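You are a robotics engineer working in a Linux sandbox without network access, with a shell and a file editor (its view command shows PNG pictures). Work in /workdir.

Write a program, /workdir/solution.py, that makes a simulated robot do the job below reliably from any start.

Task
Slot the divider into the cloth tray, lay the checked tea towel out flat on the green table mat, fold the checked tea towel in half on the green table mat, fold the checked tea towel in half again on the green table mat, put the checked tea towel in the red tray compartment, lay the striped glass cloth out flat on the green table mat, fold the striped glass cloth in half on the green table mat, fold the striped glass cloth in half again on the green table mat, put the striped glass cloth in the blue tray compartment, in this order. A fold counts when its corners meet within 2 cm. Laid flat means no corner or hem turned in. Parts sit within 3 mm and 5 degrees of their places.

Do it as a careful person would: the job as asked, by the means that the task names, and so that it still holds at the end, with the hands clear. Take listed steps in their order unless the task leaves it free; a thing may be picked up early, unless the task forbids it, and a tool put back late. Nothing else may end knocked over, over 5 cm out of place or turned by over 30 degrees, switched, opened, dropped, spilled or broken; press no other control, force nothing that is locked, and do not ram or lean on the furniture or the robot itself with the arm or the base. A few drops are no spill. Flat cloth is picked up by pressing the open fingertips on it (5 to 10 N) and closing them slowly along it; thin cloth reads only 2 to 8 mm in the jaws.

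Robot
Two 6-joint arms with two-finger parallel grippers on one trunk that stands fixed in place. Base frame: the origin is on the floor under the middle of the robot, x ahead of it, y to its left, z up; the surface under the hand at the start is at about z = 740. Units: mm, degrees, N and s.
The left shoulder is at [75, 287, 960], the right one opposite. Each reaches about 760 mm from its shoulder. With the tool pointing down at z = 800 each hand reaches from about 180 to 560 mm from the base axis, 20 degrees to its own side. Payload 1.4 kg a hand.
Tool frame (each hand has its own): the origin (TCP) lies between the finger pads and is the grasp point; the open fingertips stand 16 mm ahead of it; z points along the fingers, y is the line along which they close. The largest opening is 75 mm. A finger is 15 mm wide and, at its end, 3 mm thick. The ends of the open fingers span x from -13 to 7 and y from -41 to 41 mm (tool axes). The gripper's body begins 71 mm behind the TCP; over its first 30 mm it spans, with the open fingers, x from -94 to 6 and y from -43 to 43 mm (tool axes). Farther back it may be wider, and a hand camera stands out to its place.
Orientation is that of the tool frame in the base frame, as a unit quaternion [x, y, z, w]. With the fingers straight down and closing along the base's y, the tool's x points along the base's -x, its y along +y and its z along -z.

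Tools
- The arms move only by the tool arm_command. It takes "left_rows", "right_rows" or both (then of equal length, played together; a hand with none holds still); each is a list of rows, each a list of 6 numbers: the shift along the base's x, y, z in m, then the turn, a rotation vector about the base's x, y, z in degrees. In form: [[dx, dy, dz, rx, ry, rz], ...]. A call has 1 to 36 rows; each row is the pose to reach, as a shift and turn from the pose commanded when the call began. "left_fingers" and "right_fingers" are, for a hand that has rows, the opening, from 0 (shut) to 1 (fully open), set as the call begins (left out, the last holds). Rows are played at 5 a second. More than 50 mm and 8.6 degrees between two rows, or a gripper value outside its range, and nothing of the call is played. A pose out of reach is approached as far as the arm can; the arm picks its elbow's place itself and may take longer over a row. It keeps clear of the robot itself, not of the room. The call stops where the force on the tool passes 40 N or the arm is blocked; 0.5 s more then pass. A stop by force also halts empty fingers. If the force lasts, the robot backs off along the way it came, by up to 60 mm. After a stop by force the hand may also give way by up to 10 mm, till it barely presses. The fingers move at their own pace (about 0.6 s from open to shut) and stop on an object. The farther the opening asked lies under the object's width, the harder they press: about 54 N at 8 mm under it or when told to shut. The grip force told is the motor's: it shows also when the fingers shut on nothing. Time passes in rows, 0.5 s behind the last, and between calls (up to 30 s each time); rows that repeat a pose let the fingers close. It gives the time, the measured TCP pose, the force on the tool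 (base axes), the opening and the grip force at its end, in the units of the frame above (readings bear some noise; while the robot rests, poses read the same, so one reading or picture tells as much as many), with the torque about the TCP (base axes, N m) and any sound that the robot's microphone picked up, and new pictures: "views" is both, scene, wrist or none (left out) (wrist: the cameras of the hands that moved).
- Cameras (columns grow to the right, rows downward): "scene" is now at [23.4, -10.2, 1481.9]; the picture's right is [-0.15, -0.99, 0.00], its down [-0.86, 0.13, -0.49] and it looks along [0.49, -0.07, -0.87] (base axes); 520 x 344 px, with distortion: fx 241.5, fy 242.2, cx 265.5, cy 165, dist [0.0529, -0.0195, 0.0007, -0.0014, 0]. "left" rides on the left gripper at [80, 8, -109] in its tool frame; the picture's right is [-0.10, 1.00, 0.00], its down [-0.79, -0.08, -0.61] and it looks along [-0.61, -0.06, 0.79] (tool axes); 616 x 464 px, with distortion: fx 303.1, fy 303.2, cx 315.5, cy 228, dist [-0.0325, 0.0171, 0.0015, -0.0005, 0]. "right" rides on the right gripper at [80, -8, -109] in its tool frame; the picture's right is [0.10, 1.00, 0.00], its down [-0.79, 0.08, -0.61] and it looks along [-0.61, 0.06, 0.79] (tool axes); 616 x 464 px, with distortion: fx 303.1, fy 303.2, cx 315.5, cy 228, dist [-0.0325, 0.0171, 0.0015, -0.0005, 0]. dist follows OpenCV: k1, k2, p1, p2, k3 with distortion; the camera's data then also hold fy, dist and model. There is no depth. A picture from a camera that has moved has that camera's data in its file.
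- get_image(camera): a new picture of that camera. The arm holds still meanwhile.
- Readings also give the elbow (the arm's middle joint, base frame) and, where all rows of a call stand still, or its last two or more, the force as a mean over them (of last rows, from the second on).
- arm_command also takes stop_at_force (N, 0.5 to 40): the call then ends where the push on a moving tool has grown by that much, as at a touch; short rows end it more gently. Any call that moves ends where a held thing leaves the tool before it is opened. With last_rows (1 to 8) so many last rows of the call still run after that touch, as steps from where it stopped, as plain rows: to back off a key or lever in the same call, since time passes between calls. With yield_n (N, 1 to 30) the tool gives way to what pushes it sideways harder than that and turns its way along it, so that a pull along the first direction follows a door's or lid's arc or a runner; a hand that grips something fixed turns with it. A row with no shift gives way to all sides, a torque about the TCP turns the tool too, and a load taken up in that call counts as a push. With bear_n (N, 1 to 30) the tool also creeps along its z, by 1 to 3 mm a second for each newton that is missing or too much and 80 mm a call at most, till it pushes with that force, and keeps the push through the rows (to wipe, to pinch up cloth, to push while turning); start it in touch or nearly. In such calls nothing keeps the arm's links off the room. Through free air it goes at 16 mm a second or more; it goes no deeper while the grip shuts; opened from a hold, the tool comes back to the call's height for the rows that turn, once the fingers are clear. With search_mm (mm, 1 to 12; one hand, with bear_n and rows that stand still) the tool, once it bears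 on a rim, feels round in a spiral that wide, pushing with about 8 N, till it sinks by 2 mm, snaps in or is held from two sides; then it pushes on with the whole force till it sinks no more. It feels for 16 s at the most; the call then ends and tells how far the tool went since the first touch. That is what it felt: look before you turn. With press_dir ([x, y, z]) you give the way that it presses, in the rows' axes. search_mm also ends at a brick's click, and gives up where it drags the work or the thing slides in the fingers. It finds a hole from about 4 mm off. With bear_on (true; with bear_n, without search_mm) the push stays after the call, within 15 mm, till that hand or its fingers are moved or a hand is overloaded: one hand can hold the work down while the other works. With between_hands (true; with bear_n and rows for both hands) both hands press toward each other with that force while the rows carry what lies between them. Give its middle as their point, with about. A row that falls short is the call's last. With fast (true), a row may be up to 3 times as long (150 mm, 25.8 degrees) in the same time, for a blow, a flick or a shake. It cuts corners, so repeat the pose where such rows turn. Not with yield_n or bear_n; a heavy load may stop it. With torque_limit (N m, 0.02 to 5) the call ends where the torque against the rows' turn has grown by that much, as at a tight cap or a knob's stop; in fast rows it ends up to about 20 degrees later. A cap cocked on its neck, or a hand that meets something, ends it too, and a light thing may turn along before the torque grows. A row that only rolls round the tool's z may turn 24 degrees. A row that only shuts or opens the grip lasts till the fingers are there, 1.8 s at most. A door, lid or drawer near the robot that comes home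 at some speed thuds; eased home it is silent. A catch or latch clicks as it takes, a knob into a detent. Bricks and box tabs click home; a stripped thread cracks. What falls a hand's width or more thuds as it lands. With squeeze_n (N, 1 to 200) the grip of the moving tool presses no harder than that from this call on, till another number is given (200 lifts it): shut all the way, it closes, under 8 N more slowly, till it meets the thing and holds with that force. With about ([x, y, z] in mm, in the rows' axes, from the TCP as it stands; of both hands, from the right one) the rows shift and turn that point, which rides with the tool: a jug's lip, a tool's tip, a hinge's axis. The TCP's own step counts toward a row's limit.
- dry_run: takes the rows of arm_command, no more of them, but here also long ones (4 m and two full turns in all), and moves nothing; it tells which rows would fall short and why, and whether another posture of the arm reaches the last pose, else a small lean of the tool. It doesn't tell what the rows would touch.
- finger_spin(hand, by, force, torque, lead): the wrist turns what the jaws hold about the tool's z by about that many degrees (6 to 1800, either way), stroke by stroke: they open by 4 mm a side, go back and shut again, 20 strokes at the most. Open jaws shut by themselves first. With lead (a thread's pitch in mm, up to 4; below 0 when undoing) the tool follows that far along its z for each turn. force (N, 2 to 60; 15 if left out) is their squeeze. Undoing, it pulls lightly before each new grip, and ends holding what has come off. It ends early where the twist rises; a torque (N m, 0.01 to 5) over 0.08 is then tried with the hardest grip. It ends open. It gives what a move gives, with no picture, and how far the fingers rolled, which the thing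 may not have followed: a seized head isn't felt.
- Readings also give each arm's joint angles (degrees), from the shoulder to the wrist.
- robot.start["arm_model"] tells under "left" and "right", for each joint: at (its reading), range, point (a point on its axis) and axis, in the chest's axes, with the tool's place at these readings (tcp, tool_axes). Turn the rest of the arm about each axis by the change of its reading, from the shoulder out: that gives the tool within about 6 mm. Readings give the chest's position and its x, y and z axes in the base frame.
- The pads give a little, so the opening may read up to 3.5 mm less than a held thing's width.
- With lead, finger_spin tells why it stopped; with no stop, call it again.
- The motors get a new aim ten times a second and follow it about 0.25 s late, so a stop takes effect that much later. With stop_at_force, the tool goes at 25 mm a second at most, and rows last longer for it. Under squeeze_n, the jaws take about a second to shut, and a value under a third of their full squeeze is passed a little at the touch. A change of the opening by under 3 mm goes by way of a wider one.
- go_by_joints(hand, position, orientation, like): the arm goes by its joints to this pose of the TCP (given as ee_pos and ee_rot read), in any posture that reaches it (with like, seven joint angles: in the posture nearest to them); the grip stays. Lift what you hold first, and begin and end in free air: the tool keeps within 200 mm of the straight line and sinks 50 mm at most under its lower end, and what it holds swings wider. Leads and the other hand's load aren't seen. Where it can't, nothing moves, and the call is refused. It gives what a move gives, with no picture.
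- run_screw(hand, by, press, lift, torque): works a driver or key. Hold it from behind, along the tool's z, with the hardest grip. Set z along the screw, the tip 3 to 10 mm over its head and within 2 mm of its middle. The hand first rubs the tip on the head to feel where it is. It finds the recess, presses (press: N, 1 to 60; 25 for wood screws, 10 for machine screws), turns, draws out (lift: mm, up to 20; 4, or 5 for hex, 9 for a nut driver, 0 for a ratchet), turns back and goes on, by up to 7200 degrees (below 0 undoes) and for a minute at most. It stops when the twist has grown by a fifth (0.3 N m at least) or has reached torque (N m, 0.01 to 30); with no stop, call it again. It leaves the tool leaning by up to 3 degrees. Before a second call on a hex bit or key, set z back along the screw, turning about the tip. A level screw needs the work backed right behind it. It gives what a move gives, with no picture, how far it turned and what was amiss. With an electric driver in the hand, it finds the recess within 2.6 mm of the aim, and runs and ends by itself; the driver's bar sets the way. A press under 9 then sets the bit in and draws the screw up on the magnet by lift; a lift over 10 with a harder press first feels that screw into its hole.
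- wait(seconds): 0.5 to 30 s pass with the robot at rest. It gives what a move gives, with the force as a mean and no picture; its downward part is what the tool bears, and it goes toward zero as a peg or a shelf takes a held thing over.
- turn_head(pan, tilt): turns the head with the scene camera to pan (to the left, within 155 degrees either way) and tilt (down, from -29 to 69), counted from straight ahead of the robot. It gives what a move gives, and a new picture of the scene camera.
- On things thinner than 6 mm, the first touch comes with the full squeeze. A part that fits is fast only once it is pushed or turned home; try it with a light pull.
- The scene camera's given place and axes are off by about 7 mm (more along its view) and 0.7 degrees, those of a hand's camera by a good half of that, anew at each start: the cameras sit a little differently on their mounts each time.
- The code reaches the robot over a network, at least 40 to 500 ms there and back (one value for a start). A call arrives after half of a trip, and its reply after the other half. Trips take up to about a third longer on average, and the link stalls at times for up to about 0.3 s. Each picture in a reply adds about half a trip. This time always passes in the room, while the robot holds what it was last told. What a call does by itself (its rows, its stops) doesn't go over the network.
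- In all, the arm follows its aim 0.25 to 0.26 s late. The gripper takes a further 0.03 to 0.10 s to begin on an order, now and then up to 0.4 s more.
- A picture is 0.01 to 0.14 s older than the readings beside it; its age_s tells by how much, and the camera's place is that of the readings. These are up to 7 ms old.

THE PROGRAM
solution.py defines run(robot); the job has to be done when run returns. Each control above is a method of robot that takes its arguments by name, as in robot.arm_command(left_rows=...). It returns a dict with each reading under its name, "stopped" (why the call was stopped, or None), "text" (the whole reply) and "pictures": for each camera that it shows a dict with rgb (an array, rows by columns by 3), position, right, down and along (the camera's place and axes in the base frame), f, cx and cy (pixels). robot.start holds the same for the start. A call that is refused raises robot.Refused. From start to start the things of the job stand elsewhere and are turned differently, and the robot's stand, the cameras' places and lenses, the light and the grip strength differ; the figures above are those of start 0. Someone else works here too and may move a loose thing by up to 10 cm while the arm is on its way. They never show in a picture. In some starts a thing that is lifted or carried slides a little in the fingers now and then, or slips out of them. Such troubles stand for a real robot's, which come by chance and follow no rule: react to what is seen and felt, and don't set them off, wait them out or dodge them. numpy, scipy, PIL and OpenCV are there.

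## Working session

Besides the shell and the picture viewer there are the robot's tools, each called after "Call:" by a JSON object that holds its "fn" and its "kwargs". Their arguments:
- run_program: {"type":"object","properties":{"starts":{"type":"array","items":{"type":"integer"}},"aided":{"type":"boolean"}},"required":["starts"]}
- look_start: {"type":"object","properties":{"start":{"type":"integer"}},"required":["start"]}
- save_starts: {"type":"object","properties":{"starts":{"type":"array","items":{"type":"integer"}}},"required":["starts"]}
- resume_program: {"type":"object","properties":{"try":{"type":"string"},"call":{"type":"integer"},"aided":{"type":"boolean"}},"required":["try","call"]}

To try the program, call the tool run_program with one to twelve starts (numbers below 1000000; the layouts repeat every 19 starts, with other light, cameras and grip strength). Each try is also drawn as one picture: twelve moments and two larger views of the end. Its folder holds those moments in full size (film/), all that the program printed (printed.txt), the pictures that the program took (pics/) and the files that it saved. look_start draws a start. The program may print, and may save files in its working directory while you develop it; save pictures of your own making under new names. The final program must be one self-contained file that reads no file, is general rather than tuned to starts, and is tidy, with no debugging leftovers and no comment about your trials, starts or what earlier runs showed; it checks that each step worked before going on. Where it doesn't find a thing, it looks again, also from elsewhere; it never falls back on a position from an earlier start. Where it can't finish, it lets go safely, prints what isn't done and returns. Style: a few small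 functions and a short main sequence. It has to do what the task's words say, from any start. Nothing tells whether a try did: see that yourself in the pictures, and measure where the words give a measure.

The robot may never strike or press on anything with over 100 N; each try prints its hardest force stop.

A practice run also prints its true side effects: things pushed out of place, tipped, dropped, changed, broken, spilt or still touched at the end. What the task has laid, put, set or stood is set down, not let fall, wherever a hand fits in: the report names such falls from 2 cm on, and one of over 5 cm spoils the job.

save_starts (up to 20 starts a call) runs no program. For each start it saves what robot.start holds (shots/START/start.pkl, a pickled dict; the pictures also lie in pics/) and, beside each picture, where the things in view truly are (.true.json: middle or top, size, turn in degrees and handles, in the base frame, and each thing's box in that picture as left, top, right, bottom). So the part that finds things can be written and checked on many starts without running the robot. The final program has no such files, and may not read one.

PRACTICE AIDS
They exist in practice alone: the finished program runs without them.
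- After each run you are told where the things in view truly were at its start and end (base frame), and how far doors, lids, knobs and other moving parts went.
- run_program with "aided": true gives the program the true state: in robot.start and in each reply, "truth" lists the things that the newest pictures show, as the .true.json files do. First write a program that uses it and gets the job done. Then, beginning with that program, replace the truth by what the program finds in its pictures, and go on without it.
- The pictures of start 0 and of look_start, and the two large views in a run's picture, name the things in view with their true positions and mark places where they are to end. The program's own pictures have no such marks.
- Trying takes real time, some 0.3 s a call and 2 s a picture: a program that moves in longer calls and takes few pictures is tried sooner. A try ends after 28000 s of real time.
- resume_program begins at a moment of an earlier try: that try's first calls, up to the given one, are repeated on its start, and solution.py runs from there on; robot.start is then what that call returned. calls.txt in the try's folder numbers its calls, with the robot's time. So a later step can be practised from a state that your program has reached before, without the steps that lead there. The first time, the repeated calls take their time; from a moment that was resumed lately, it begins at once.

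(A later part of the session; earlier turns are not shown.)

View /workdir/v.png

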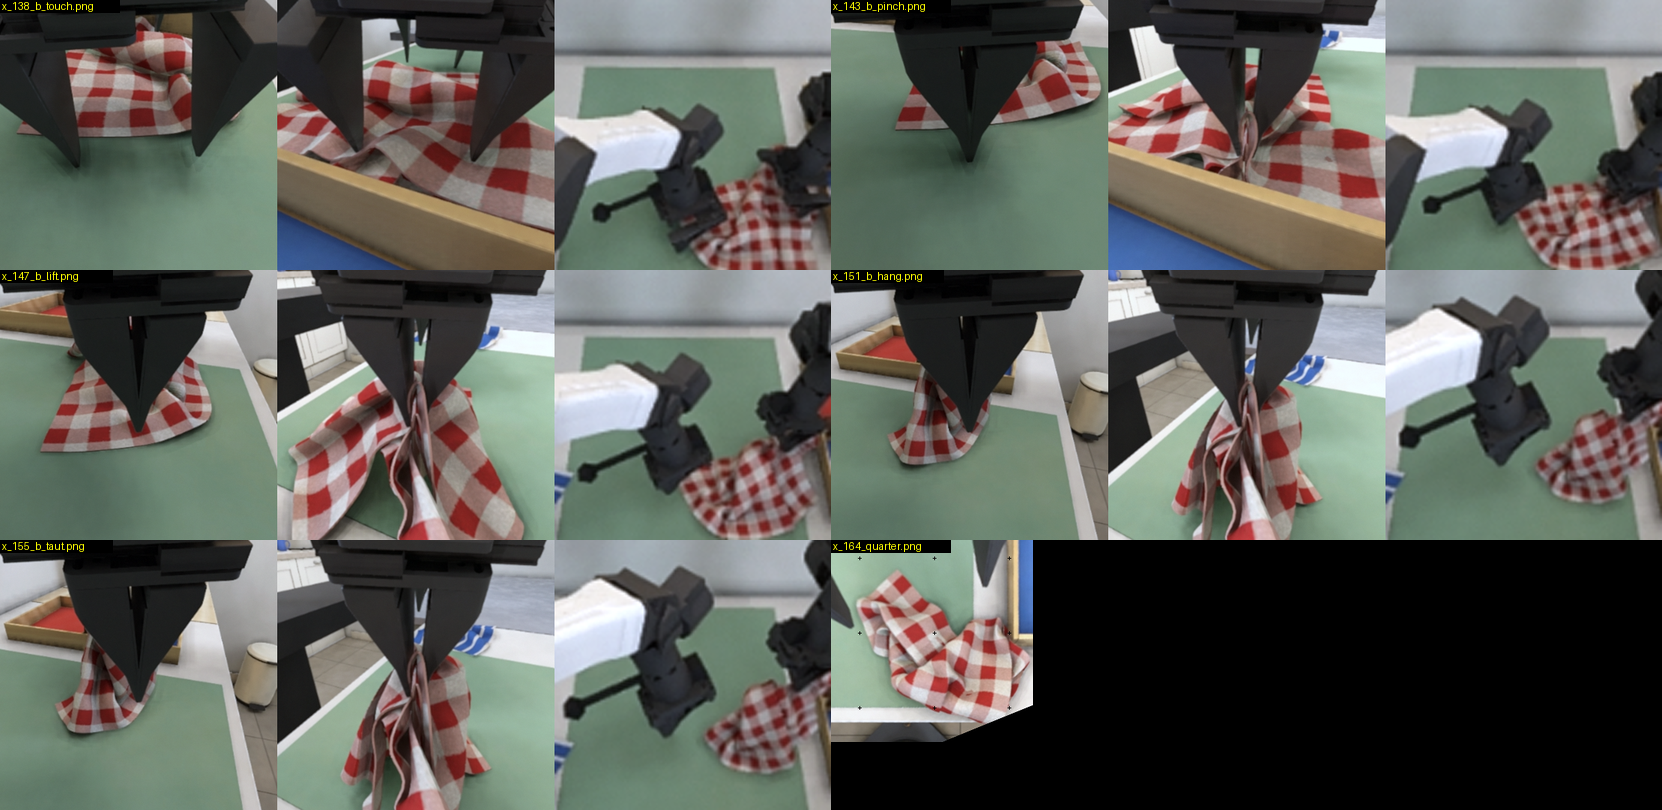

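```bash
cd /workdir; ls; ls dev; wc -l dev/p*.py; cat dev/p1_core.py
```

```text
all_scene.png
dev
dev_bak1
pics
runs
shots
solution.py
start0
tab.py
v.png
v1.png
__pycache__
build.py
cal1.py
cal2.py
cal3.py
cal4.py
cal5.py
cal6.py
cal7.py
clr.py
dbg.py
e1.py
e10.py
e11.py
e12.py
e13.py
e14.py
e2.py
e3.py
e4.py
e5.py
e6.py
e7.py
e8.py
e9.py
exp.py
full.py
kin.py
last.sh
lib0.py
lock
mont.py
off.py
p1_core.py
p2_divider.py
p3_cloth.py
p4_fold.py
p5_job.py
rows.py
  533 dev/p1_core.py
  228 dev/p2_divider.py
   84 dev/p3_cloth.py
  151 dev/p4_fold.py
   53 dev/p5_job.py
 1049 total
import re

import cv2
import numpy as np
from scipy import ndimage as ndi
from scipy.optimize import least_squares
from scipy.spatial.transform import Rotation

# Lengths are mm and angles degrees. The frame is the base frame as the head camera sees the mat in it.
TABLE_Z, MAT_Z = 740.0, 741.0
MAT_SIZE = (560.0, 440.0)
TIP = np.array([7.0, 0.0, 16.0])                    # between the fingertips' points, in tool axes
TIP_EDGES = np.array([[7.2, -39, 16], [7.2, 39, 16]])  # what a hand camera sees as the open fingers' points
JOINT_STIFFNESS = np.array([80.0, 80, 80, 10, 10, 10])  # N m per radian
WHITE = 190.0                                       # the table's grey level in a balanced picture
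UP = np.array([0.0, 0.0, 1.0])


class Trouble(Exception):
    """A step that could not be done."""


class Mishap(Exception):
    """A move or grasp that went wrong, after which the step may be tried again."""


# ---------------------------------------------------------------- geometry

def turn(vector):
    """Rotation matrix of a rotation vector in degrees."""
    return cv2.Rodrigues(np.radians(np.asarray(vector, float)))[0]


def turn_vector(matrix):
    return Rotation.from_matrix(matrix).as_rotvec(degrees=True)


def unit(vector):
    return np.asarray(vector, float) / (np.linalg.norm(vector) + 1e-9)


def heading(vector):
    return float(np.degrees(np.arctan2(vector[1], vector[0])))


def towards(angle):
    return np.array([np.cos(np.radians(angle)), np.sin(np.radians(angle))])


def left_of(vector):
    return np.array([-vector[1], vector[0]])


def wrap(angle, period=360.0):
    return (angle + period / 2) % period - period / 2


def at(xy, z):
    return np.array([xy[0], xy[1], z], float)


def facing(yaw, lean=0.0):
    """Fingers down and closing across `yaw`, their tips swung towards `yaw` by `lean`."""
    return turn([0, 0, yaw]) @ turn([0, -lean, 0]) @ np.diag([-1.0, 1.0, -1.0])


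def between(a, b, share):
    return a[0] + (b[0] - a[0]) * share, turn(turn_vector(b[1] @ a[1].T) * share) @ a[1]


def steps_between(a, b, shift, angle):
    return 1 + int(max(np.linalg.norm(b[0] - a[0]) / shift, np.linalg.norm(turn_vector(b[1] @ a[1].T)) / angle))


def rectangle(centre, yaw, size):
    """Corners, anticlockwise from the far right one."""
    along, across = towards(yaw) * size[0] / 2, towards(yaw + 90) * size[1] / 2
    return np.array([centre[:2] + a * along + b * across for a, b in ((1, -1), (1, 1), (-1, 1), (-1, -1))])


def within(corners, places, margin=0.0):
    """Which places lie within an anticlockwise polygon."""
    return np.all([(places - a) @ left_of(unit(b - a)) > margin for a, b in zip(corners, np.roll(corners, -1, 0))], 0)


# ---------------------------------------------------------------- pictures

class View:
    """A picture with its camera; `white` is the colour that this camera gives the table."""

    def __init__(self, picture, white=WHITE):
        self.rgb = np.clip(np.asarray(picture["rgb"]) * (WHITE / white), 0, 255).astype(np.uint8)
        self.place = np.array(picture["position"], float)
        self.axes = Rotation.from_matrix(np.array([picture[k] for k in ("right", "down", "along")]).T).as_matrix()
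        self.lens = np.array([[picture["f"], 0, picture["cx"]],
                              [0, picture.get("fy", picture["f"]), picture["cy"]], [0, 0, 1.0]])
        self.dist = np.array(picture.get("dist", np.zeros(5)), float)

    def rays(self, pixels):
        pixels = np.asarray(pixels, float).reshape(-1, 1, 2)
        flat = (cv2.undistortPoints(pixels, self.lens, self.dist) if len(pixels) else pixels).reshape(-1, 2)
        return np.c_[flat, np.ones(len(flat))]

    def ground(self, pixels, z):
        """Where the pixels' rays meet the level z."""
        rays = self.rays(pixels) @ self.axes.T
        return (self.place + rays * ((z - self.place[2]) / np.minimum(rays[:, 2:], -1e-3)))[:, :2]

    def pixels(self, points):
        local = (np.asarray(points, float).reshape(-1, 3) - self.place) @ self.axes
        x, y = np.clip(local[:, :2] / np.maximum(local[:, 2:], 1.0), -1.6, 1.6).T
        k1, k2, p1, p2, k3 = self.dist
        r2 = x * x + y * y
        radial = 1 + r2 * (k1 + r2 * (k2 + r2 * k3))
        bent = np.c_[x * radial + 2 * p1 * x * y + p2 * (r2 + 2 * x * x), y * radial + p1 * (r2 + 2 * y * y) + 2 * p2 * x * y]
        return bent * np.diag(self.lens)[:2] + self.lens[:2, 2]


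class Plan:
    """A picture redrawn as a map of the table."""

    def __init__(self, view, z=MAT_Z + 2, step=2.0, box=(230, 890, -300, 520)):
        self.origin, self.step = np.array([box[0], box[2]], float), step
        self.places = np.stack(np.meshgrid(np.arange(*box[:2], step), np.arange(*box[2:], step), indexing="ij"), -1)
        pixels = view.pixels(np.c_[self.places.reshape(-1, 2), np.full(self.places[..., 0].size, z)])
        self.pixels = pixels.reshape(self.places.shape).astype(np.float32)
        self.seen = ((self.pixels > 1) & (self.pixels < np.array(view.rgb.shape[1::-1]) - 2)).all(2)
        self.rgb = self.redraw(view.rgb)

    def redraw(self, image):
        return cv2.remap(image, self.pixels, None, cv2.INTER_CUBIC)

    def border(self, mask):
        contours, _ = cv2.findContours(mask.astype(np.uint8), cv2.RETR_EXTERNAL, cv2.CHAIN_APPROX_NONE)
        return self.origin + self.step * max(contours, key=cv2.contourArea)[:, 0, ::-1]


def remounted(place, axes, shift):
    """A camera pose moved by six numbers in its own axes."""
    return place + axes @ shift[:3], axes @ turn(shift[3:6])


def blobs(mask, least):
    labels, count = ndi.label(mask)
    return np.isin(labels, 1 + np.flatnonzero(np.bincount(labels.ravel(), minlength=count + 1)[1:] >= least))


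def is_green(rgb):
    r, g, b = cv2.GaussianBlur(rgb.astype(np.float32), (0, 0), 0.7).transpose(2, 0, 1)
    return (g - (r + b) / 2 > 0.11 * ((r + g + b) / 3 + 15)) & (g > 1.04 * r) & (g > 1.04 * b)


def dyed(rgb, colour, depth=1.35):
    r, g, b = cv2.GaussianBlur(rgb.astype(np.float32), (0, 0), 0.7).transpose(2, 0, 1) + 8
    return (r > depth * g) & (g < 1.35 * b) if colour == "red" else (b > 1.25 * r) & (b > 1.1 * g)


def outline(rgb, mask, reach=4.0):
    """The mask's border to a fraction of a pixel, its outward normals, and the colours inside and outside."""
    gy, gx = np.gradient(cv2.GaussianBlur(mask.astype(np.float32), (0, 0), 2.0))
    v, u = np.nonzero(mask & ~ndi.binary_erosion(mask, border_value=1))
    normals = -np.c_[gx[v, u], gy[v, u]]
    normals /= np.linalg.norm(normals, axis=1, keepdims=True) + 1e-9
    steps = np.arange(-reach + 0.5, reach + 0.6, 0.5)
    line = np.c_[u, v][:, None] + normals[:, None] * steps[:, None]
    colours = np.stack([ndi.map_coordinates(rgb[..., c].astype(np.float32), [line[..., 1], line[..., 0]], order=1)
                        for c in range(3)], -1)
    inner, outer = colours[:, :3].mean(1), colours[:, -3:].mean(1)
    change = inner - outer
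    share = ((colours - outer[:, None]) * change[:, None]).sum(2) / ((change ** 2).sum(1, keepdims=True) + 1e-6)
    points = np.c_[u, v] + normals * (steps[0] - 0.25 + 0.5 * np.clip(share, 0, 1).sum(1))[:, None]
    keep = (line.min((1, 2)) > 1) & (line.max(1) < np.array(mask.shape[::-1]) - 2).all(1)
    return points[keep], normals[keep], inner[keep], outer[keep]


def straight_run(points, tolerance):
    """Which of the points lie on their best line."""
    pairs = np.random.default_rng(0).integers(len(points), size=(120, 2))
    steps = points[pairs[:, 1]] - points[pairs[:, 0]]
    lengths = np.linalg.norm(steps, axis=1, keepdims=True)
    normals = steps[:, ::-1] * [-1, 1] / (lengths + 1e-12)
    near = (np.abs(((points - points[pairs[:, :1]]) * normals[:, None]).sum(2)) < tolerance) & (lengths > 0)
    return near[near.sum(1).argmax()]


def side_lines(view, points, normals, z, yaw, least=40):
    """Sorts border pixels to the sides of a level rectangle; gives (side, ray) for two points of each side."""
    if len(points) < least:
        return []
    ground = view.ground(points, z)
    outward = (view.ground(points + normals[:, ::-1] * [1, -1], z) - ground)[:, ::-1] * [1, -1]
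    outward *= np.sign((outward * (view.ground(points + normals, z) - ground)).sum(1, keepdims=True))
    sides = np.round((np.degrees(np.arctan2(outward[:, 1], outward[:, 0])) - yaw) / 90).astype(int) % 4
    found = []
    for side in range(4):
        flat = view.rays(points)[sides == side, :2]
        if len(flat) >= least and len(flat := flat[straight_run(flat, 0.8 / view.lens[0, 0])]) >= least:
            _, spread, axes = np.linalg.svd(flat - flat.mean(0), full_matrices=False)
            found += [(side, np.r_[flat.mean(0) + end * axes[0] * spread[0] / len(flat) ** 0.5, 1]) for end in (-1, 1)]
    return found


def line_errors(place, axes, lines, corners, z):
    """How far, in about pixels, the sighted sides lie from those of a level rectangle."""
    if not lines:
        return np.zeros(0)
    sides, rays = np.array([side for side, _ in lines]), np.array([ray for _, ray in lines])
    corners = np.c_[corners, np.full(4, z)] - place
    planes = np.cross(corners[sides], corners[(sides + 1) % 4]) @ axes
    return 300 * (planes * rays).sum(1) / np.hypot(planes[:, 0], planes[:, 1])


def mat_border(view):
    """Where the mat meets the bare table: pixels, outward normals and the table's colours."""
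    points, normals, inner, outer = outline(view.rgb, blobs(ndi.binary_opening(is_green(view.rgb), iterations=2), 600))
    table = (outer.min(1) > 0.9 * inner[:, 1]) & (np.ptp(outer, axis=1) < 0.33 * outer.max(1))
    return points[table], normals[table], outer[table]


def mat_lines(view, yaw):
    return side_lines(view, *mat_border(view)[:2], MAT_Z, yaw)


def table_colour(pictures):
    """The colour that a camera gives the table: roughly that of its bright pixels, then that beside the mat."""
    colours = np.vstack([np.asarray(picture["rgb"], float)[::4, ::4].reshape(-1, 3) for picture in pictures])
    low, high = np.percentile(colours.min(1), [85, 97])
    rough = np.median(colours[(colours.min(1) >= low) & (colours.min(1) <= high)], axis=0)
    beside = np.vstack([mat_border(View(picture, rough))[2] for picture in pictures])
    return rough / WHITE * np.percentile(beside, 60, axis=0) if len(beside) > 50 else rough


def finger_points(rgb, guesses):
    """The points of the two dark fingers near the guessed pixels."""
    found = []
    for u, v in guesses.astype(int):
        patch = cv2.resize(rgb[v - 35:v + 35, u - 35:u + 35, 1].astype(np.float32), None, fx=4, fy=4,
                           interpolation=cv2.INTER_CUBIC)
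        labels, _ = ndi.label(patch < (np.percentile(patch, 4) + np.median(patch)) / 2)
        if not labels[-1].any():
            return None
        rows, columns = np.nonzero(labels == np.bincount(labels[-1][labels[-1] > 0]).argmax())
        point = rows < rows.min() + 12
        found.append([u - 35.4 + columns[point].mean() / 4, v - 37.4 + rows[point].mean() / 4])
    return np.array(found)


# ---------------------------------------------------------------- arms

class Arm:
    """Kinematics of one arm, and the gap between its readings and where it truly is."""

    JOINTS = [0, 1, 3, 4, 5, 6]
    # Joint offsets, sag of joints 2 to 4, shift of the foot, shift and turn of the camera: expected value and spread.
    USUAL = np.array([0, 0, 0, 0, 0, 0, 0.04, 0.08, 0.25, 0, 0, 0, 0, 0, 0, 0, 0, 0])
    SPREAD = np.array([1, 1, 1, 3, 2.5, 3.5, 0.02, 0.04, 0.15, 14, 12, 4, 4, 4, 8, 0.4, 0.4, 0.4])

    def __init__(self, side, start):
        model, chest = start["arm_model"][side], np.array(start["chest position"])
        self.side, self.sign = side, 1 if side == "left" else -1
        self.zero, self.limits = np.array(model["at"])[self.JOINTS], np.array(model["range"])[self.JOINTS]
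        self.axes = np.array([unit(model["axis"][j]) for j in self.JOINTS])
        self.points, self.tcp = np.array(model["point"])[self.JOINTS] + chest, model["tcp"] + chest
        self.tool = Rotation.from_matrix(np.array(model["tool_axes"]).T).as_matrix()
        self.errors = self.USUAL.copy()
        self.read(start)
        self.told = self.reading       # the commanded pose, in the readings' terms
        self.aim = self.pose           # the true pose that it stands for
        self.push, self.adrift = 0.0, False
        camera = View(start["pictures"][side])
        self.mount = self.reading[1].T @ (camera.place - self.reading[0]), self.reading[1].T @ camera.axes

    def read(self, reply):
        self.reading = (np.array(reply[self.side + "_ee_pos"], float),
                        Rotation.from_quat(reply[self.side + "_ee_rot"]).as_matrix())
        self.joints = np.array(reply[self.side + "_joint angles"], float)[self.JOINTS]
        self.force, self.width = np.array(reply[self.side + "_contact_force"]), reply[self.side + "_width"]

    def chain(self, joints):
        """Tool place and axes, and each joint's point and axis."""
        axes, shift, points, pins = np.eye(3), np.zeros(3), [], []
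        for point, axis, angle in zip(self.points, self.axes, joints - self.zero):
            points.append(axes @ point + shift)
            pins.append(axes @ axis)
            step = turn(axis * angle)
            shift, axes = shift + axes @ (point - step @ point), axes @ step
        return axes @ self.tcp + shift, axes @ self.tool, np.array(points), np.array(pins)

    def bearing(self, place):
        return heading(place[:2] - self.points[0, :2])

    def solve(self, place, axes):
        """Joint angles for a pose, and whether they reach it with room to spare."""
        joints = np.array([self.bearing(place) * self.axes[0, 2], 30, 80, 50, 90, 0])
        joints[5] = wrap(heading(axes[:, 1]) - 90 - self.bearing(place)) * np.sign(self.chain(joints)[3][5, 2])
        for _ in range(25):
            here, tool, points, pins = self.chain(joints)
            miss = np.r_[place - here, 200 * cv2.Rodrigues(axes @ tool.T)[0].ravel()]
            if np.linalg.norm(miss) < 0.2:
                return joints, joints[2] > 22
            slopes = np.vstack([np.cross(pins, here - points).T, 200 * pins.T])
            step = np.degrees(np.linalg.solve(slopes.T @ slopes + 25 * np.eye(6), slopes.T @ miss))
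            joints = np.clip(joints + step * min(1, 25 / np.abs(step).max()), self.limits[:, 0] + 3, self.limits[:, 1] - 3)
        return joints, False

    def gap(self, joints, errors=None):
        """The turn and shift that take read places to true ones in this posture."""
        errors = self.errors if errors is None else errors
        place, axes, points, pins = self.chain(joints)
        weights = [(1.5, (points[1] + points[2]) / 2), (1.0, (points[2] + points[3]) / 2),
                   (0.5, points[4]), (0.4, points[5]), (0.6, points[5] + 40 * axes[:, 2])]
        bent = joints + errors[:6]
        for j in (1, 2, 3):
            moment = sum(mass * (centre - points[j]) for mass, centre in weights[j - 1:])
            bent[j] += errors[5 + j] * 0.00981 * (pins[j, 1] * moment[0] - pins[j, 0] * moment[1])
        true_place, true_axes, _, _ = self.chain(bent)
        rotation = true_axes @ axes.T
        return rotation, true_place + errors[9:12] - rotation @ place

    @property
    def pose(self):
        """Where the tool truly is."""
        rotation, shift = self.gap(self.joints)
        return rotation @ self.reading[0] + shift, rotation @ self.reading[1]

    def command(self, place, axes, push=0.0):
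        """The pose to tell for a true pose; `push` (N) preloads the soft joints straight down."""
        told = place, axes
        for _ in range(2):
            joints, reached = self.solve(*told)
            rotation, shift = self.gap(joints)
            told = rotation.T @ (place - shift), rotation.T @ axes
        if push:
            here, tool, points, pins = self.chain(joints)
            torques = np.cross(pins, here - points) @ (-push * UP) / 1000
            there, sprung, _, _ = self.chain(joints + np.degrees(torques / JOINT_STIFFNESS))
            told = told[0] + there - here, sprung @ tool.T @ told[1]
        return told

    def reaches(self, place, axes):
        return self.solve(*self.command(place, axes))[1]

    def leaned(self, place, axes):
        """The axes, with the fingers swung away from the shoulder as far as the place needs."""
        pivot = np.r_[towards(self.bearing(place) - 90), 0]
        return next((tried for lean in range(0, 72, 4) if self.reaches(place, tried := turn(lean * pivot) @ axes)), axes)

    def camera(self, view, joints, errors=None):
        rotation, shift = self.gap(joints, errors)
        errors = self.errors if errors is None else errors
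        return remounted(rotation @ view.place + shift, rotation @ view.axes, errors[12:])

    def calibrate(self, sightings, mat):
        """Fits the errors to (view, joints, mat lines) sightings and to the fingers in them; gives the misfit."""
        view = sightings[0][0]
        local = (TIP_EDGES - self.mount[0]) @ self.mount[1]
        steady = np.percentile([s[0].rgb for s in sightings], 75, axis=0)
        seen = finger_points(steady, view.pixels(view.place + local @ view.axes.T))
        if seen is None:
            return np.inf

        def misfit(scaled):
            errors = self.USUAL + scaled * self.SPREAD
            tips = (local - errors[12:15]) @ turn(errors[15:])
            return np.concatenate([line_errors(*self.camera(v, q, errors), lines, mat, MAT_Z) for v, q, lines in sightings]
                                  + [600 * (tips / tips[:, 2:] - view.rays(seen))[:, :2].ravel(), scaled])

        fit = least_squares(misfit, least_squares(misfit, np.zeros(18), max_nfev=8).x, loss="soft_l1", f_scale=2, max_nfev=12)
        self.errors = self.USUAL + fit.x * self.SPREAD
        return np.median(np.abs(fit.fun[:-22]))


class Rig:
    """The robot with its calibration: takes and gives true poses."""

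    def __init__(self, robot):
        self.robot = robot
        self.left, self.right = self.arms = Arm("left", robot.start), Arm("right", robot.start)
        self.head_shift, self.whites = np.zeros(6), {}
        self.mat = None

    def take(self, reply):
        for arm in self.arms:
            arm.read(reply)
        return reply

    def look(self, arm=None):
        """A new picture from a hand, or from the head."""
        name = arm.side if arm else "scene"
        view = View(self.robot.get_image(camera=name)["pictures"][name], self.whites[name])
        view.place, view.axes = arm.camera(view, arm.joints) if arm else remounted(view.place, view.axes, self.head_shift)
        DBG.view(self, name, view)  #DBG
        return view

    def rows(self, paths, speed):
        """Commanded poses, five a second, along straight legs that all the given hands finish together."""
        rows, ends = {arm: [arm.told] for arm in paths}, {}
        legs = {arm: [(*arm.aim, arm.push)] + [(*pose, 0.0)[:3] for pose in path] for arm, path in paths.items()}
        for k in range(1, max(map(len, legs.values()))):
            spans = {arm: (leg[k - 1], leg[k]) for arm, leg in legs.items() if k < len(leg)}
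            pieces = max(steps_between(a, b, 90, 32) for a, b in spans.values())
            for share in np.arange(1, pieces + 1) / pieces:
                goals = {arm: rows[arm][-1] for arm in paths}
                for arm, (a, b) in spans.items():
                    place, axes = between(a, b, share)
                    ends[arm] = place, arm.leaned(place, axes), a[2] + (b[2] - a[2]) * share
                    goals[arm] = arm.command(*ends[arm])
                count = max(steps_between(rows[arm][-1], goals[arm], min(speed / 5, 48), 8) for arm in paths)
                for arm in paths:
                    rows[arm] += [between(rows[arm][-1], goals[arm], s / count) for s in range(1, count + 1)]
        return rows, ends

    def play(self, paths, speed=200.0, hold=0, fingers=None, **options):
        """Plays {arm: [(place, axes[, push]), ...]} together. Gives None, or why the robot stopped."""
        rows, ends = self.rows(paths, speed)
        rows = {arm: poses[1:] + poses[-1:] * hold for arm, poses in rows.items()}
        for first in range(0, max(map(len, rows.values())), 36):
            call = {arm.side + "_fingers": float(np.clip(mm / 75, 0, 1)) for arm, mm in (fingers or {}).items()}
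            for arm, poses in rows.items():
                call[arm.side + "_rows"] = [np.r_[(p - arm.told[0]) / 1000, turn_vector(a @ arm.told[1].T)].tolist()
                                            for p, a in poses[first:first + 36]]
            reply = self.take(self.robot.arm_command(**call, **options))
            short = max(map(float, re.findall(r"short by ([\d.]+) mm", reply["text"])), default=0.0)
            stop = reply["stopped"] or ("out of reach" if short > 8 else None)
            for arm, poses in rows.items():
                arm.told = poses[first:first + 36][-1]
                if stop:
                    arm.told, arm.aim, arm.push = arm.reading, arm.pose, 0.0
                elif arm in ends:
                    arm.aim, arm.push = ends[arm][:2], ends[arm][2]
                arm.adrift |= bool(stop) or "short by" in reply["text"]
            DBG.moved(self, paths, reply)  #DBG
            if stop:
                return stop
        return None

    def move(self, paths, **options):
        if stop := self.play(paths, **options):
            raise Mishap(stop)

    def grip(self, fingers, squeeze=200, rows=1):
        """Sets {arm: opening} with the hands standing still."""
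        self.play({arm: [] for arm in fingers}, hold=rows, fingers=fingers, squeeze_n=squeeze)

    def jump(self, arm, place, axes):
        """Goes through free air by the joints, which also renews the commanded pose."""
        axes = arm.leaned(place, axes)
        told = arm.command(place, axes)
        try:
            reply = self.take(self.robot.go_by_joints(hand=arm.side, position=told[0].tolist(),
                                                      orientation=Rotation.from_matrix(told[1]).as_quat().tolist()))
        except self.robot.Refused:
            return self.play({arm: [(place, axes)]})
        arm.told, arm.aim = (arm.reading, arm.pose) if reply["stopped"] else (told, (place, axes))
        arm.push, arm.adrift = 0.0, bool(reply["stopped"])
        DBG.moved(self, [arm], reply)  #DBG
        return reply["stopped"]

    def park(self, arms=None, wide=False):
        """Takes the hands up and aside, out of the head's view of the mat (wide: of the whole table)."""
        paths = {}
        for arm in arms or self.arms:
            bearing = arm.sign * (55 if wide else 12)
            place = at(arm.points[0, :2] + 270 * towards(bearing), 960)
            rise = arm.aim[0] + UP * max(0.0, 850 - arm.aim[0][2])
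            paths[arm] = [(rise, arm.aim[1]), (place, facing(bearing))]
        self.play(paths, speed=240, hold=1)
        for arm in paths:
            if arm.adrift:
                self.jump(arm, *paths[arm][-1])


def find_mat(rig):
    """Finds the mat, and corrects the head camera's pose by it."""
    for pan, tilt in ((0, 58), (-8, 54), (8, 62)):
        picture = rig.take(rig.robot.turn_head(pan=pan, tilt=tilt))["pictures"]["scene"]
        rig.whites["scene"] = table_colour([picture])
        view = View(picture, rig.whites["scene"])
        rows, columns = np.nonzero(blobs(ndi.binary_opening(is_green(view.rgb), iterations=2), 3000))
        if len(rows) == 0:
            continue
        centre, _, angle = cv2.minAreaRect(view.ground(np.c_[columns, rows], MAT_Z).astype(np.float32))
        lines = mat_lines(view, wrap(angle, 90))
        if len(lines) < 8:
            continue

        def misfit(x):
            seen = line_errors(*remounted(view.place, view.axes, x[3:]), lines, rectangle(x, x[2], MAT_SIZE), MAT_Z)
            return np.r_[seen / 0.3, x[3:] / [7, 7, 14, 0.7, 0.7, 0.7]]

        fit = least_squares(misfit, np.r_[centre, wrap(angle, 90), np.zeros(6)])
        DBG.say("mat", fit.x, fit.fun[:8])  #DBG
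        if np.abs(fit.fun).max() < 6:
            rig.mat_centre, rig.mat_yaw, rig.head_shift = fit.x[:2], fit.x[2], fit.x[3:]
            rig.mat = rectangle(rig.mat_centre, rig.mat_yaw, MAT_SIZE)
            return
    raise Trouble("the green mat is not to be seen")


def calibrate(rig, arm):
    """Looks at the mat's edges from several poses to learn where the hand truly is."""
    poses = [(-320, 90, 930, -15, 0), (-290, -10, 900, -60, 0), (-250, 170, 860, -45, 0), (-240, -60, 840, 10, 0),
             (-130, 130, 870, -95, 0), (-40, 160, 850, -20, 22), (-70, 20, 880, -55, 30), (-250, 120, 1040, -30, 20)]
    pictures, postures = [], []
    for attempt in range(2):
        for ahead, aside, z, yaw, lean in poses:
            place = rig.mat_centre + ahead * towards(rig.mat_yaw) + arm.sign * aside * towards(rig.mat_yaw + 90)
            rig.jump(arm, at(place, z + 25 * attempt), facing(rig.mat_yaw + arm.sign * yaw, lean))
            rig.take(rig.robot.wait(seconds=0.5))
            pictures.append(rig.robot.get_image(camera=arm.side)["pictures"][arm.side])
            postures.append(arm.joints)
        rig.whites[arm.side] = table_colour(pictures)
        views = [View(picture, rig.whites[arm.side]) for picture in pictures]
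        sightings = [(view, joints, mat_lines(view, rig.mat_yaw)) for view, joints in zip(views, postures)]
        misfit = arm.calibrate(sightings, rig.mat)
        arm.aim = arm.pose
        DBG.say("cal", arm.side, misfit, arm.errors, [len(s[2]) // 2 for s in sightings])  #DBG
        if misfit < 2.5 and sum(len(s[2]) for s in sightings) >= 24:
            return
    raise Trouble(f"the {arm.side} hand cannot tell its place from the mat")


def search(rig, finder, name, arm):
    """What the finder makes of the head's picture, or else of the hand's from several places."""
    for place in (None, None, (250, 250, 1030), (330, 100, 1030), (250, 400, 1030)):
        if place:
            rig.play({arm: [(np.array(place) * [1.0, arm.sign, 1.0], facing(0, -8))]}, hold=2)
        found = finder(rig.look(arm if place else None))
        if found is not None:
            return found
        if not place:
            rig.park(wide=True)
    raise Trouble(f"the {name} is not to be seen")
```

```bash
cd /workdir; cat dev/p3_cloth.py dev/p4_fold.py
```

```text
# ---------------------------------------------------------------- seeing cloth

def closed(mask, radius):
    return ndi.distance_transform_edt(ndi.distance_transform_edt(~mask) <= radius) > radius


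def cloth_mask(plan, mat, colour):
    """The cloth of that colour: on the mat all that is not green, beside it what its pattern spans."""
    beside_tray = (plan.places - mat[0]) @ unit(mat[1] - mat[0]) > -30
    own = blobs(dyed(plan.rgb, colour) & beside_tray, 60 / plan.step ** 2)
    other = blobs(dyed(plan.rgb, "blue" if colour == "red" else "red") & beside_tray, 60 / plan.step ** 2)
    mask = closed(own, 24 / plan.step) | within(mat, plan.places, 4) & ~is_green(plan.rgb) & plan.seen
    if other.any():
        mask &= ndi.distance_transform_edt(~own) < ndi.distance_transform_edt(~other)
    labels, count = ndi.label(ndi.binary_opening(mask, iterations=2))
    votes = np.bincount(labels[own], minlength=count + 2)[1:]
    return ndi.binary_fill_holes(labels == 1 + votes.argmax()) if votes.max() * plan.step ** 2 > 1500 else None


def four_corners(border):
    """The widest quadrangle within a border, anticlockwise, with blurred corners sharpened."""
    hull = cv2.convexHull(border.astype(np.float32))[:, 0].astype(float)
    cross = hull[:, None, 0] * hull[:, 1] - hull[:, None, 1] * hull[:, 0]
    areas = cross[:, :, None] + cross[None] + cross.T[:, None]
    i, j = np.unravel_index(np.ptp(areas, axis=2).argmax(), cross.shape)
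    corners = hull[[i, areas[i, j].argmin(), j, areas[i, j].argmax()]]
    sharp = corners.copy()
    for k, corner in enumerate(corners):
        distances, lines = np.linalg.norm(border - corner, axis=1), []
        sides = [unit(corners[(k + turn_by) % 4] - corner) for turn_by in (-1, 1)]
        for side, other in (sides, sides[::-1]):
            run = border[(distances > 10) & (distances < 45) & ((border - corner) @ (side - other) > 0)]
            if len(run) > 5:
                normal = np.linalg.svd(run - run.mean(0))[2][1]
                lines.append(np.r_[normal, normal @ run.mean(0)])
        if len(lines) == 2:
            meeting = np.linalg.lstsq(np.array(lines)[:, :2], np.array(lines)[:, 2], rcond=None)[0]
            if np.linalg.norm(meeting - corner) < 8:
                sharp[k] = meeting
    return sharp


def matched(corners, goal):
    """The corners in the order of the goal's."""
    return max((np.roll(corners, k, 0) for k in range(4)), key=lambda c: ((c - c.mean(0)) * (goal - goal.mean(0))).sum())


def yaw_of(corners):
    return heading(corners[0] + corners[1] - corners[2] - corners[3] - left_of(corners[1] + corners[2] - corners[0] - corners[3]))


def sides_of(corners):
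    """Lengths of the far, left, near and right sides."""
    return np.linalg.norm(np.roll(corners, -1, 0) - corners, axis=1)


class Shape:
    """A cloth's outline on the table; its corners run anticlockwise from the far right one."""

    def __init__(self, plan, mask, mat):
        self.border, self.area = plan.border(mask), mask.sum() * plan.step ** 2
        self.middle, self.on_mat = plan.places[mask].mean(0), within(mat, plan.places[mask]).mean()
        self.corners = matched(four_corners(self.border), mat)

    def depths(self, points):
        """How far the points lie inside the outline."""
        return np.array([cv2.pointPolygonTest(self.border.astype(np.float32), tuple(map(float, p)), True) for p in points])

    def fit(self, size):
        """The rectangle of that size that hugs the outline best, and by how much each side falls short of it."""
        def outside(pose):
            local = (self.border[::3] - pose[:2]) @ np.array([towards(pose[2]), towards(pose[2] + 90)]).T
            return (np.abs(local) - np.divide(size, 2)).max(1)

        pose = least_squares(lambda x: np.where((d := outside(x)) > 0, d, -3 * np.log1p(np.abs(d) / 3)),
                             np.r_[self.corners.mean(0), yaw_of(self.corners)], diff_step=None, x_scale=[1, 1, 0.3]).x
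        corners = rectangle(pose, pose[2], size)
        return corners, np.array([-self.depths(np.linspace(corners[k], corners[(k + 1) % 4], 25)) for k in range(4)])

    def span(self, a, b):
        """Where the line through two points leaves the cloth."""
        along = unit(b - a)
        reach = ((self.border - a) @ along)[np.abs((self.border - a) @ left_of(along)) < 10]
        return a + along * (reach.min() + 2), a + along * (reach.max() - 2)
# ---------------------------------------------------------------- handling cloth

def tip(xy, height, axes, push=0.0):
    """A pose given by its fingertips and their height over the mat."""
    return at(xy, MAT_Z + height) - axes @ TIP, axes, push


def stance(arm, xy, yaw=None, lean=0):
    """The most upright axes, from that lean on, with both fingertips level that reach a spot on the table."""
    for tried in range(lean, 48, 3):
        axes = facing(arm.bearing(xy) if yaw is None else yaw, tried)
        if arm.reaches(*tip(xy, 0, axes)[:2]):
            return axes
    raise Mishap("a spot on the cloth is out of reach")


def rolled(arm, axes, angle):
    """The axes with the wrist swung to its own side, away from the other arm."""
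    return turn([-arm.sign * angle, 0, 0]) @ axes


def touch(rig, spots, opening, push, roll=0):
    """Sets the open fingertips of {arm: (xy, axes)} on the cloth."""
    rig.move({arm: [tip(xy, 75, rolled(arm, axes, roll)), tip(xy, 25, axes)] for arm, (xy, axes) in spots.items()},
             fingers=dict.fromkeys(spots, opening), squeeze_n=200)
    rig.move({arm: [tip(xy, 8, axes)] for arm, (xy, axes) in spots.items()}, speed=50, hold=1)
    aims = {arm: xy + (arm.aim[0] - arm.pose[0])[:2] for arm, (xy, _) in spots.items()}
    rig.move({arm: [tip(aims[arm], 2, axes, push)] for arm, (_, axes) in spots.items()}, speed=50, hold=1)


def check_hold(arms):
    if any(arm.width < 0.45 for arm in arms):
        raise Mishap("the fingers hold no cloth")


def pinch(rig, spots, opening=50, roll=0, least=1.0):
    """Bunches the cloth between the fingers, at least so thick."""
    for push in (7, 10):
        touch(rig, spots, opening, push, roll)
        rig.grip(dict.fromkeys(spots, 0), squeeze=6, rows=8 if opening > 55 else 6)
        rig.grip(dict.fromkeys(spots, 0), squeeze=50)
        spots = {arm: spot for arm, spot in spots.items() if arm.width < least}
        if not spots:
            return
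        rig.grip(dict.fromkeys(spots, opening))
    raise Mishap("the fingers catch too little cloth")


def sweep_off(rig, ways):
    """Opens the fingers a little and draws them off the cloth, {arm: direction}, which lays the pinch flat."""
    rig.grip(dict.fromkeys(ways, 16))
    rig.move({arm: [(arm.aim[0] + at(35 * way, 1), arm.aim[1]), (arm.aim[0] + at(40 * way, 45), arm.aim[1])]
              for arm, way in ways.items()}, speed=60)


def inset(corners, k, depth):
    return corners[k] + depth * (unit(corners[(k + 1) % 4] - corners[k]) + unit(corners[k - 1] - corners[k]))


def fetch(rig, corners, goal):
    """Draws the cloth towards the goal by its leading corner, along its diagonal at the last."""
    k = ((goal - goal.mean(0)) @ (goal.mean(0) - corners.mean(0))).argmax()
    start, end = inset(corners, k, 22), inset(goal, k, 20)
    bend = np.array([start[0], end[1] + np.clip(start[1] - end[1], *np.multiply([-0.8, 0.8], abs(end[0] - start[0])))])
    way = np.vstack([np.linspace(start, bend, 5), np.linspace(bend, end, 7)[1:]])
    arm = rig.left if np.linalg.norm(start - rig.right.points[0, :2]) > 590 else rig.right
    way = [xy for xy in way if np.linalg.norm(xy - arm.points[0, :2]) < 620] or [start]
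    axes = stance(arm, start)
    pinch(rig, {arm: (start, axes)})
    rig.move({arm: [tip(start, 20, axes)] + [tip(xy, 25, axes) for xy in way] + [tip(way[-1], 4, axes)]}, speed=150, hold=1)
    rig.grip({arm: 40})


def stroke(rig, ways, push=4):
    """Slides the cloth under the fingertips, {arm: (from, to)}."""
    axes = {arm: stance(arm, max(way, key=lambda xy: np.linalg.norm(xy - arm.points[0, :2])), arm.bearing(way[0]))
            for arm, way in ways.items()}
    touch(rig, {arm: (way[0], axes[arm]) for arm, way in ways.items()}, 8, push)
    rig.move({arm: [tip(way[1], 0, axes[arm], push)] for arm, way in ways.items()}, speed=70, hold=1)
    rig.move({arm: [tip(way[1], 40, axes[arm])] for arm, way in ways.items()}, speed=100)


def smooth(rig, corners, goal):
    """Strokes the two corners that are the most amiss to their places."""
    amiss = goal - corners
    need = np.linalg.norm(amiss, axis=1) + (amiss * (goal - goal.mean(0))).sum(1) / 250
    pair = max(([2, 3], [1, 0], [1, 3], [2, 0]), key=lambda pair: need[pair].sum())
    stroke(rig, {arm: (inset(corners, k, INSET), inset(goal, k, INSET - 2) + unit(amiss[k]) * min(5, np.linalg.norm(amiss[k]) / 2))
                 for arm, k in zip(rig.arms, pair)})


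def hang(rig, corners, goal, pair):
    """Lifts the cloth clear by two neighbouring corners and draws it in over the table's edge, which trails it flat."""
    ahead, depth = unit(goal[0] - goal[3]), np.linalg.norm(goal[0] - goal[3]) - 12
    spots, ends = {}, {}
    for arm, k, other, end in zip(rig.arms, pair, pair[::-1], goal[[1, 0]]):
        along = unit(corners[other] - corners[k])
        inward = left_of(along) * np.sign(left_of(along) @ (corners.mean(0) - corners[k]))
        spots[arm] = (xy := corners[k] + 28 * along + 13 * inward), stance(arm, xy, wrap(heading(inward), 180), 12)
        ends[arm] = (xy := end - 36 * arm.sign * left_of(ahead) - 12 * ahead), stance(arm, xy, heading(ahead), 12)

    def carry(*steps, **options):
        rig.move({arm: [tip(xy - back * ahead, height, axes if back < 0.5 * depth else facing(heading(ahead), 12))
                        for back, height in steps] for arm, (xy, axes) in ends.items()}, **options)
        check_hold(ends)

    pinch(rig, spots, 40)
    rig.move({arm: [raised(arm.aim, 60)] for arm in ends}, speed=100)
    carry((0.6 * depth, depth + 30), speed=170)
    carry((depth + 80, depth + 40), (depth + 80, depth - 70), (0.4 * depth, 50), (40, 25), (0, 20), speed=150, hold=1)
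    RELEASE(rig, ends, ahead)


def lay_by_crease(rig, spots, drop, lay, rolls):
    """Lifts the pinched crease till both halves hang by `drop`, and lays them down trailing along `lay`."""
    middle, back = np.mean([xy for xy, _ in spots.values()], 0), -0.5 * drop

    def carry(*steps, **options):
        rig.move({arm: [tip(xy + ahead * lay + spread * unit(xy - middle), height, rolled(arm, axes, rolls[arm]))
                        for ahead, height, spread in steps] for arm, (xy, axes) in spots.items()}, **options)
        check_hold(spots)

    carry((0, 25, 0), (0, 50, 2), (0, drop + 22, 2), (back - 18, drop + 22, 2), speed=100, hold=3)
    DBG.shot(rig)  #DBG
    carry((back + 12, drop - 10, 2), (back + 0.78 * drop, 0.25 * drop, 2), (back + drop + 5, 10, 2), (back + drop + 20, 5, 0),
          speed=80, hold=1)
    sweep_off(rig, dict.fromkeys(spots, lay))


def fold_sideways(rig, shape, size):
    """Folds along a crease that runs away from the robot; the far hand grips first and leans out of the way."""
    left, right, corners = rig.left, rig.right, shape.corners
    near, far = shape.span(corners[2:].mean(0), corners[:2].mean(0))
    along = unit(far - near)
    near, far = near + 24 * along, far - 24 * along
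    spots = {right: (far, stance(right, far, heading(along), 30)), left: (near, stance(left, near, heading(along), 24))}
    pinch(rig, {right: spots[right]}, 44)
    rig.move({right: [tip(far, 5, spots[right][1]), tip(far, 8, rolled(right, spots[right][1], 30))]})
    pinch(rig, {left: spots[left]}, 44, roll=10)
    lay_by_crease(rig, spots, size[1] / 2 - 14, -left_of(along), {left: 15, right: 25})


def fold_crossways(rig, shape, size):
    """Folds the doubled cloth along a crease that runs across, with the hands facing each other."""
    ends = shape.span(shape.corners[1:3].mean(0), shape.corners[[0, 3]].mean(0))
    along = unit(ends[1] - ends[0])
    depth, lean = (24, 24) if size[1] > 180 else (18, 38)
    spots = {arm: (xy := end + arm.sign * depth * along, stance(arm, xy, heading(arm.sign * along), lean))
             for arm, end in zip(rig.arms, ends)}
    pinch(rig, spots, 72, least=2.5)
    lay_by_crease(rig, spots, size[0] / 2 - 28, -left_of(along), dict.fromkeys(spots, 0))
```

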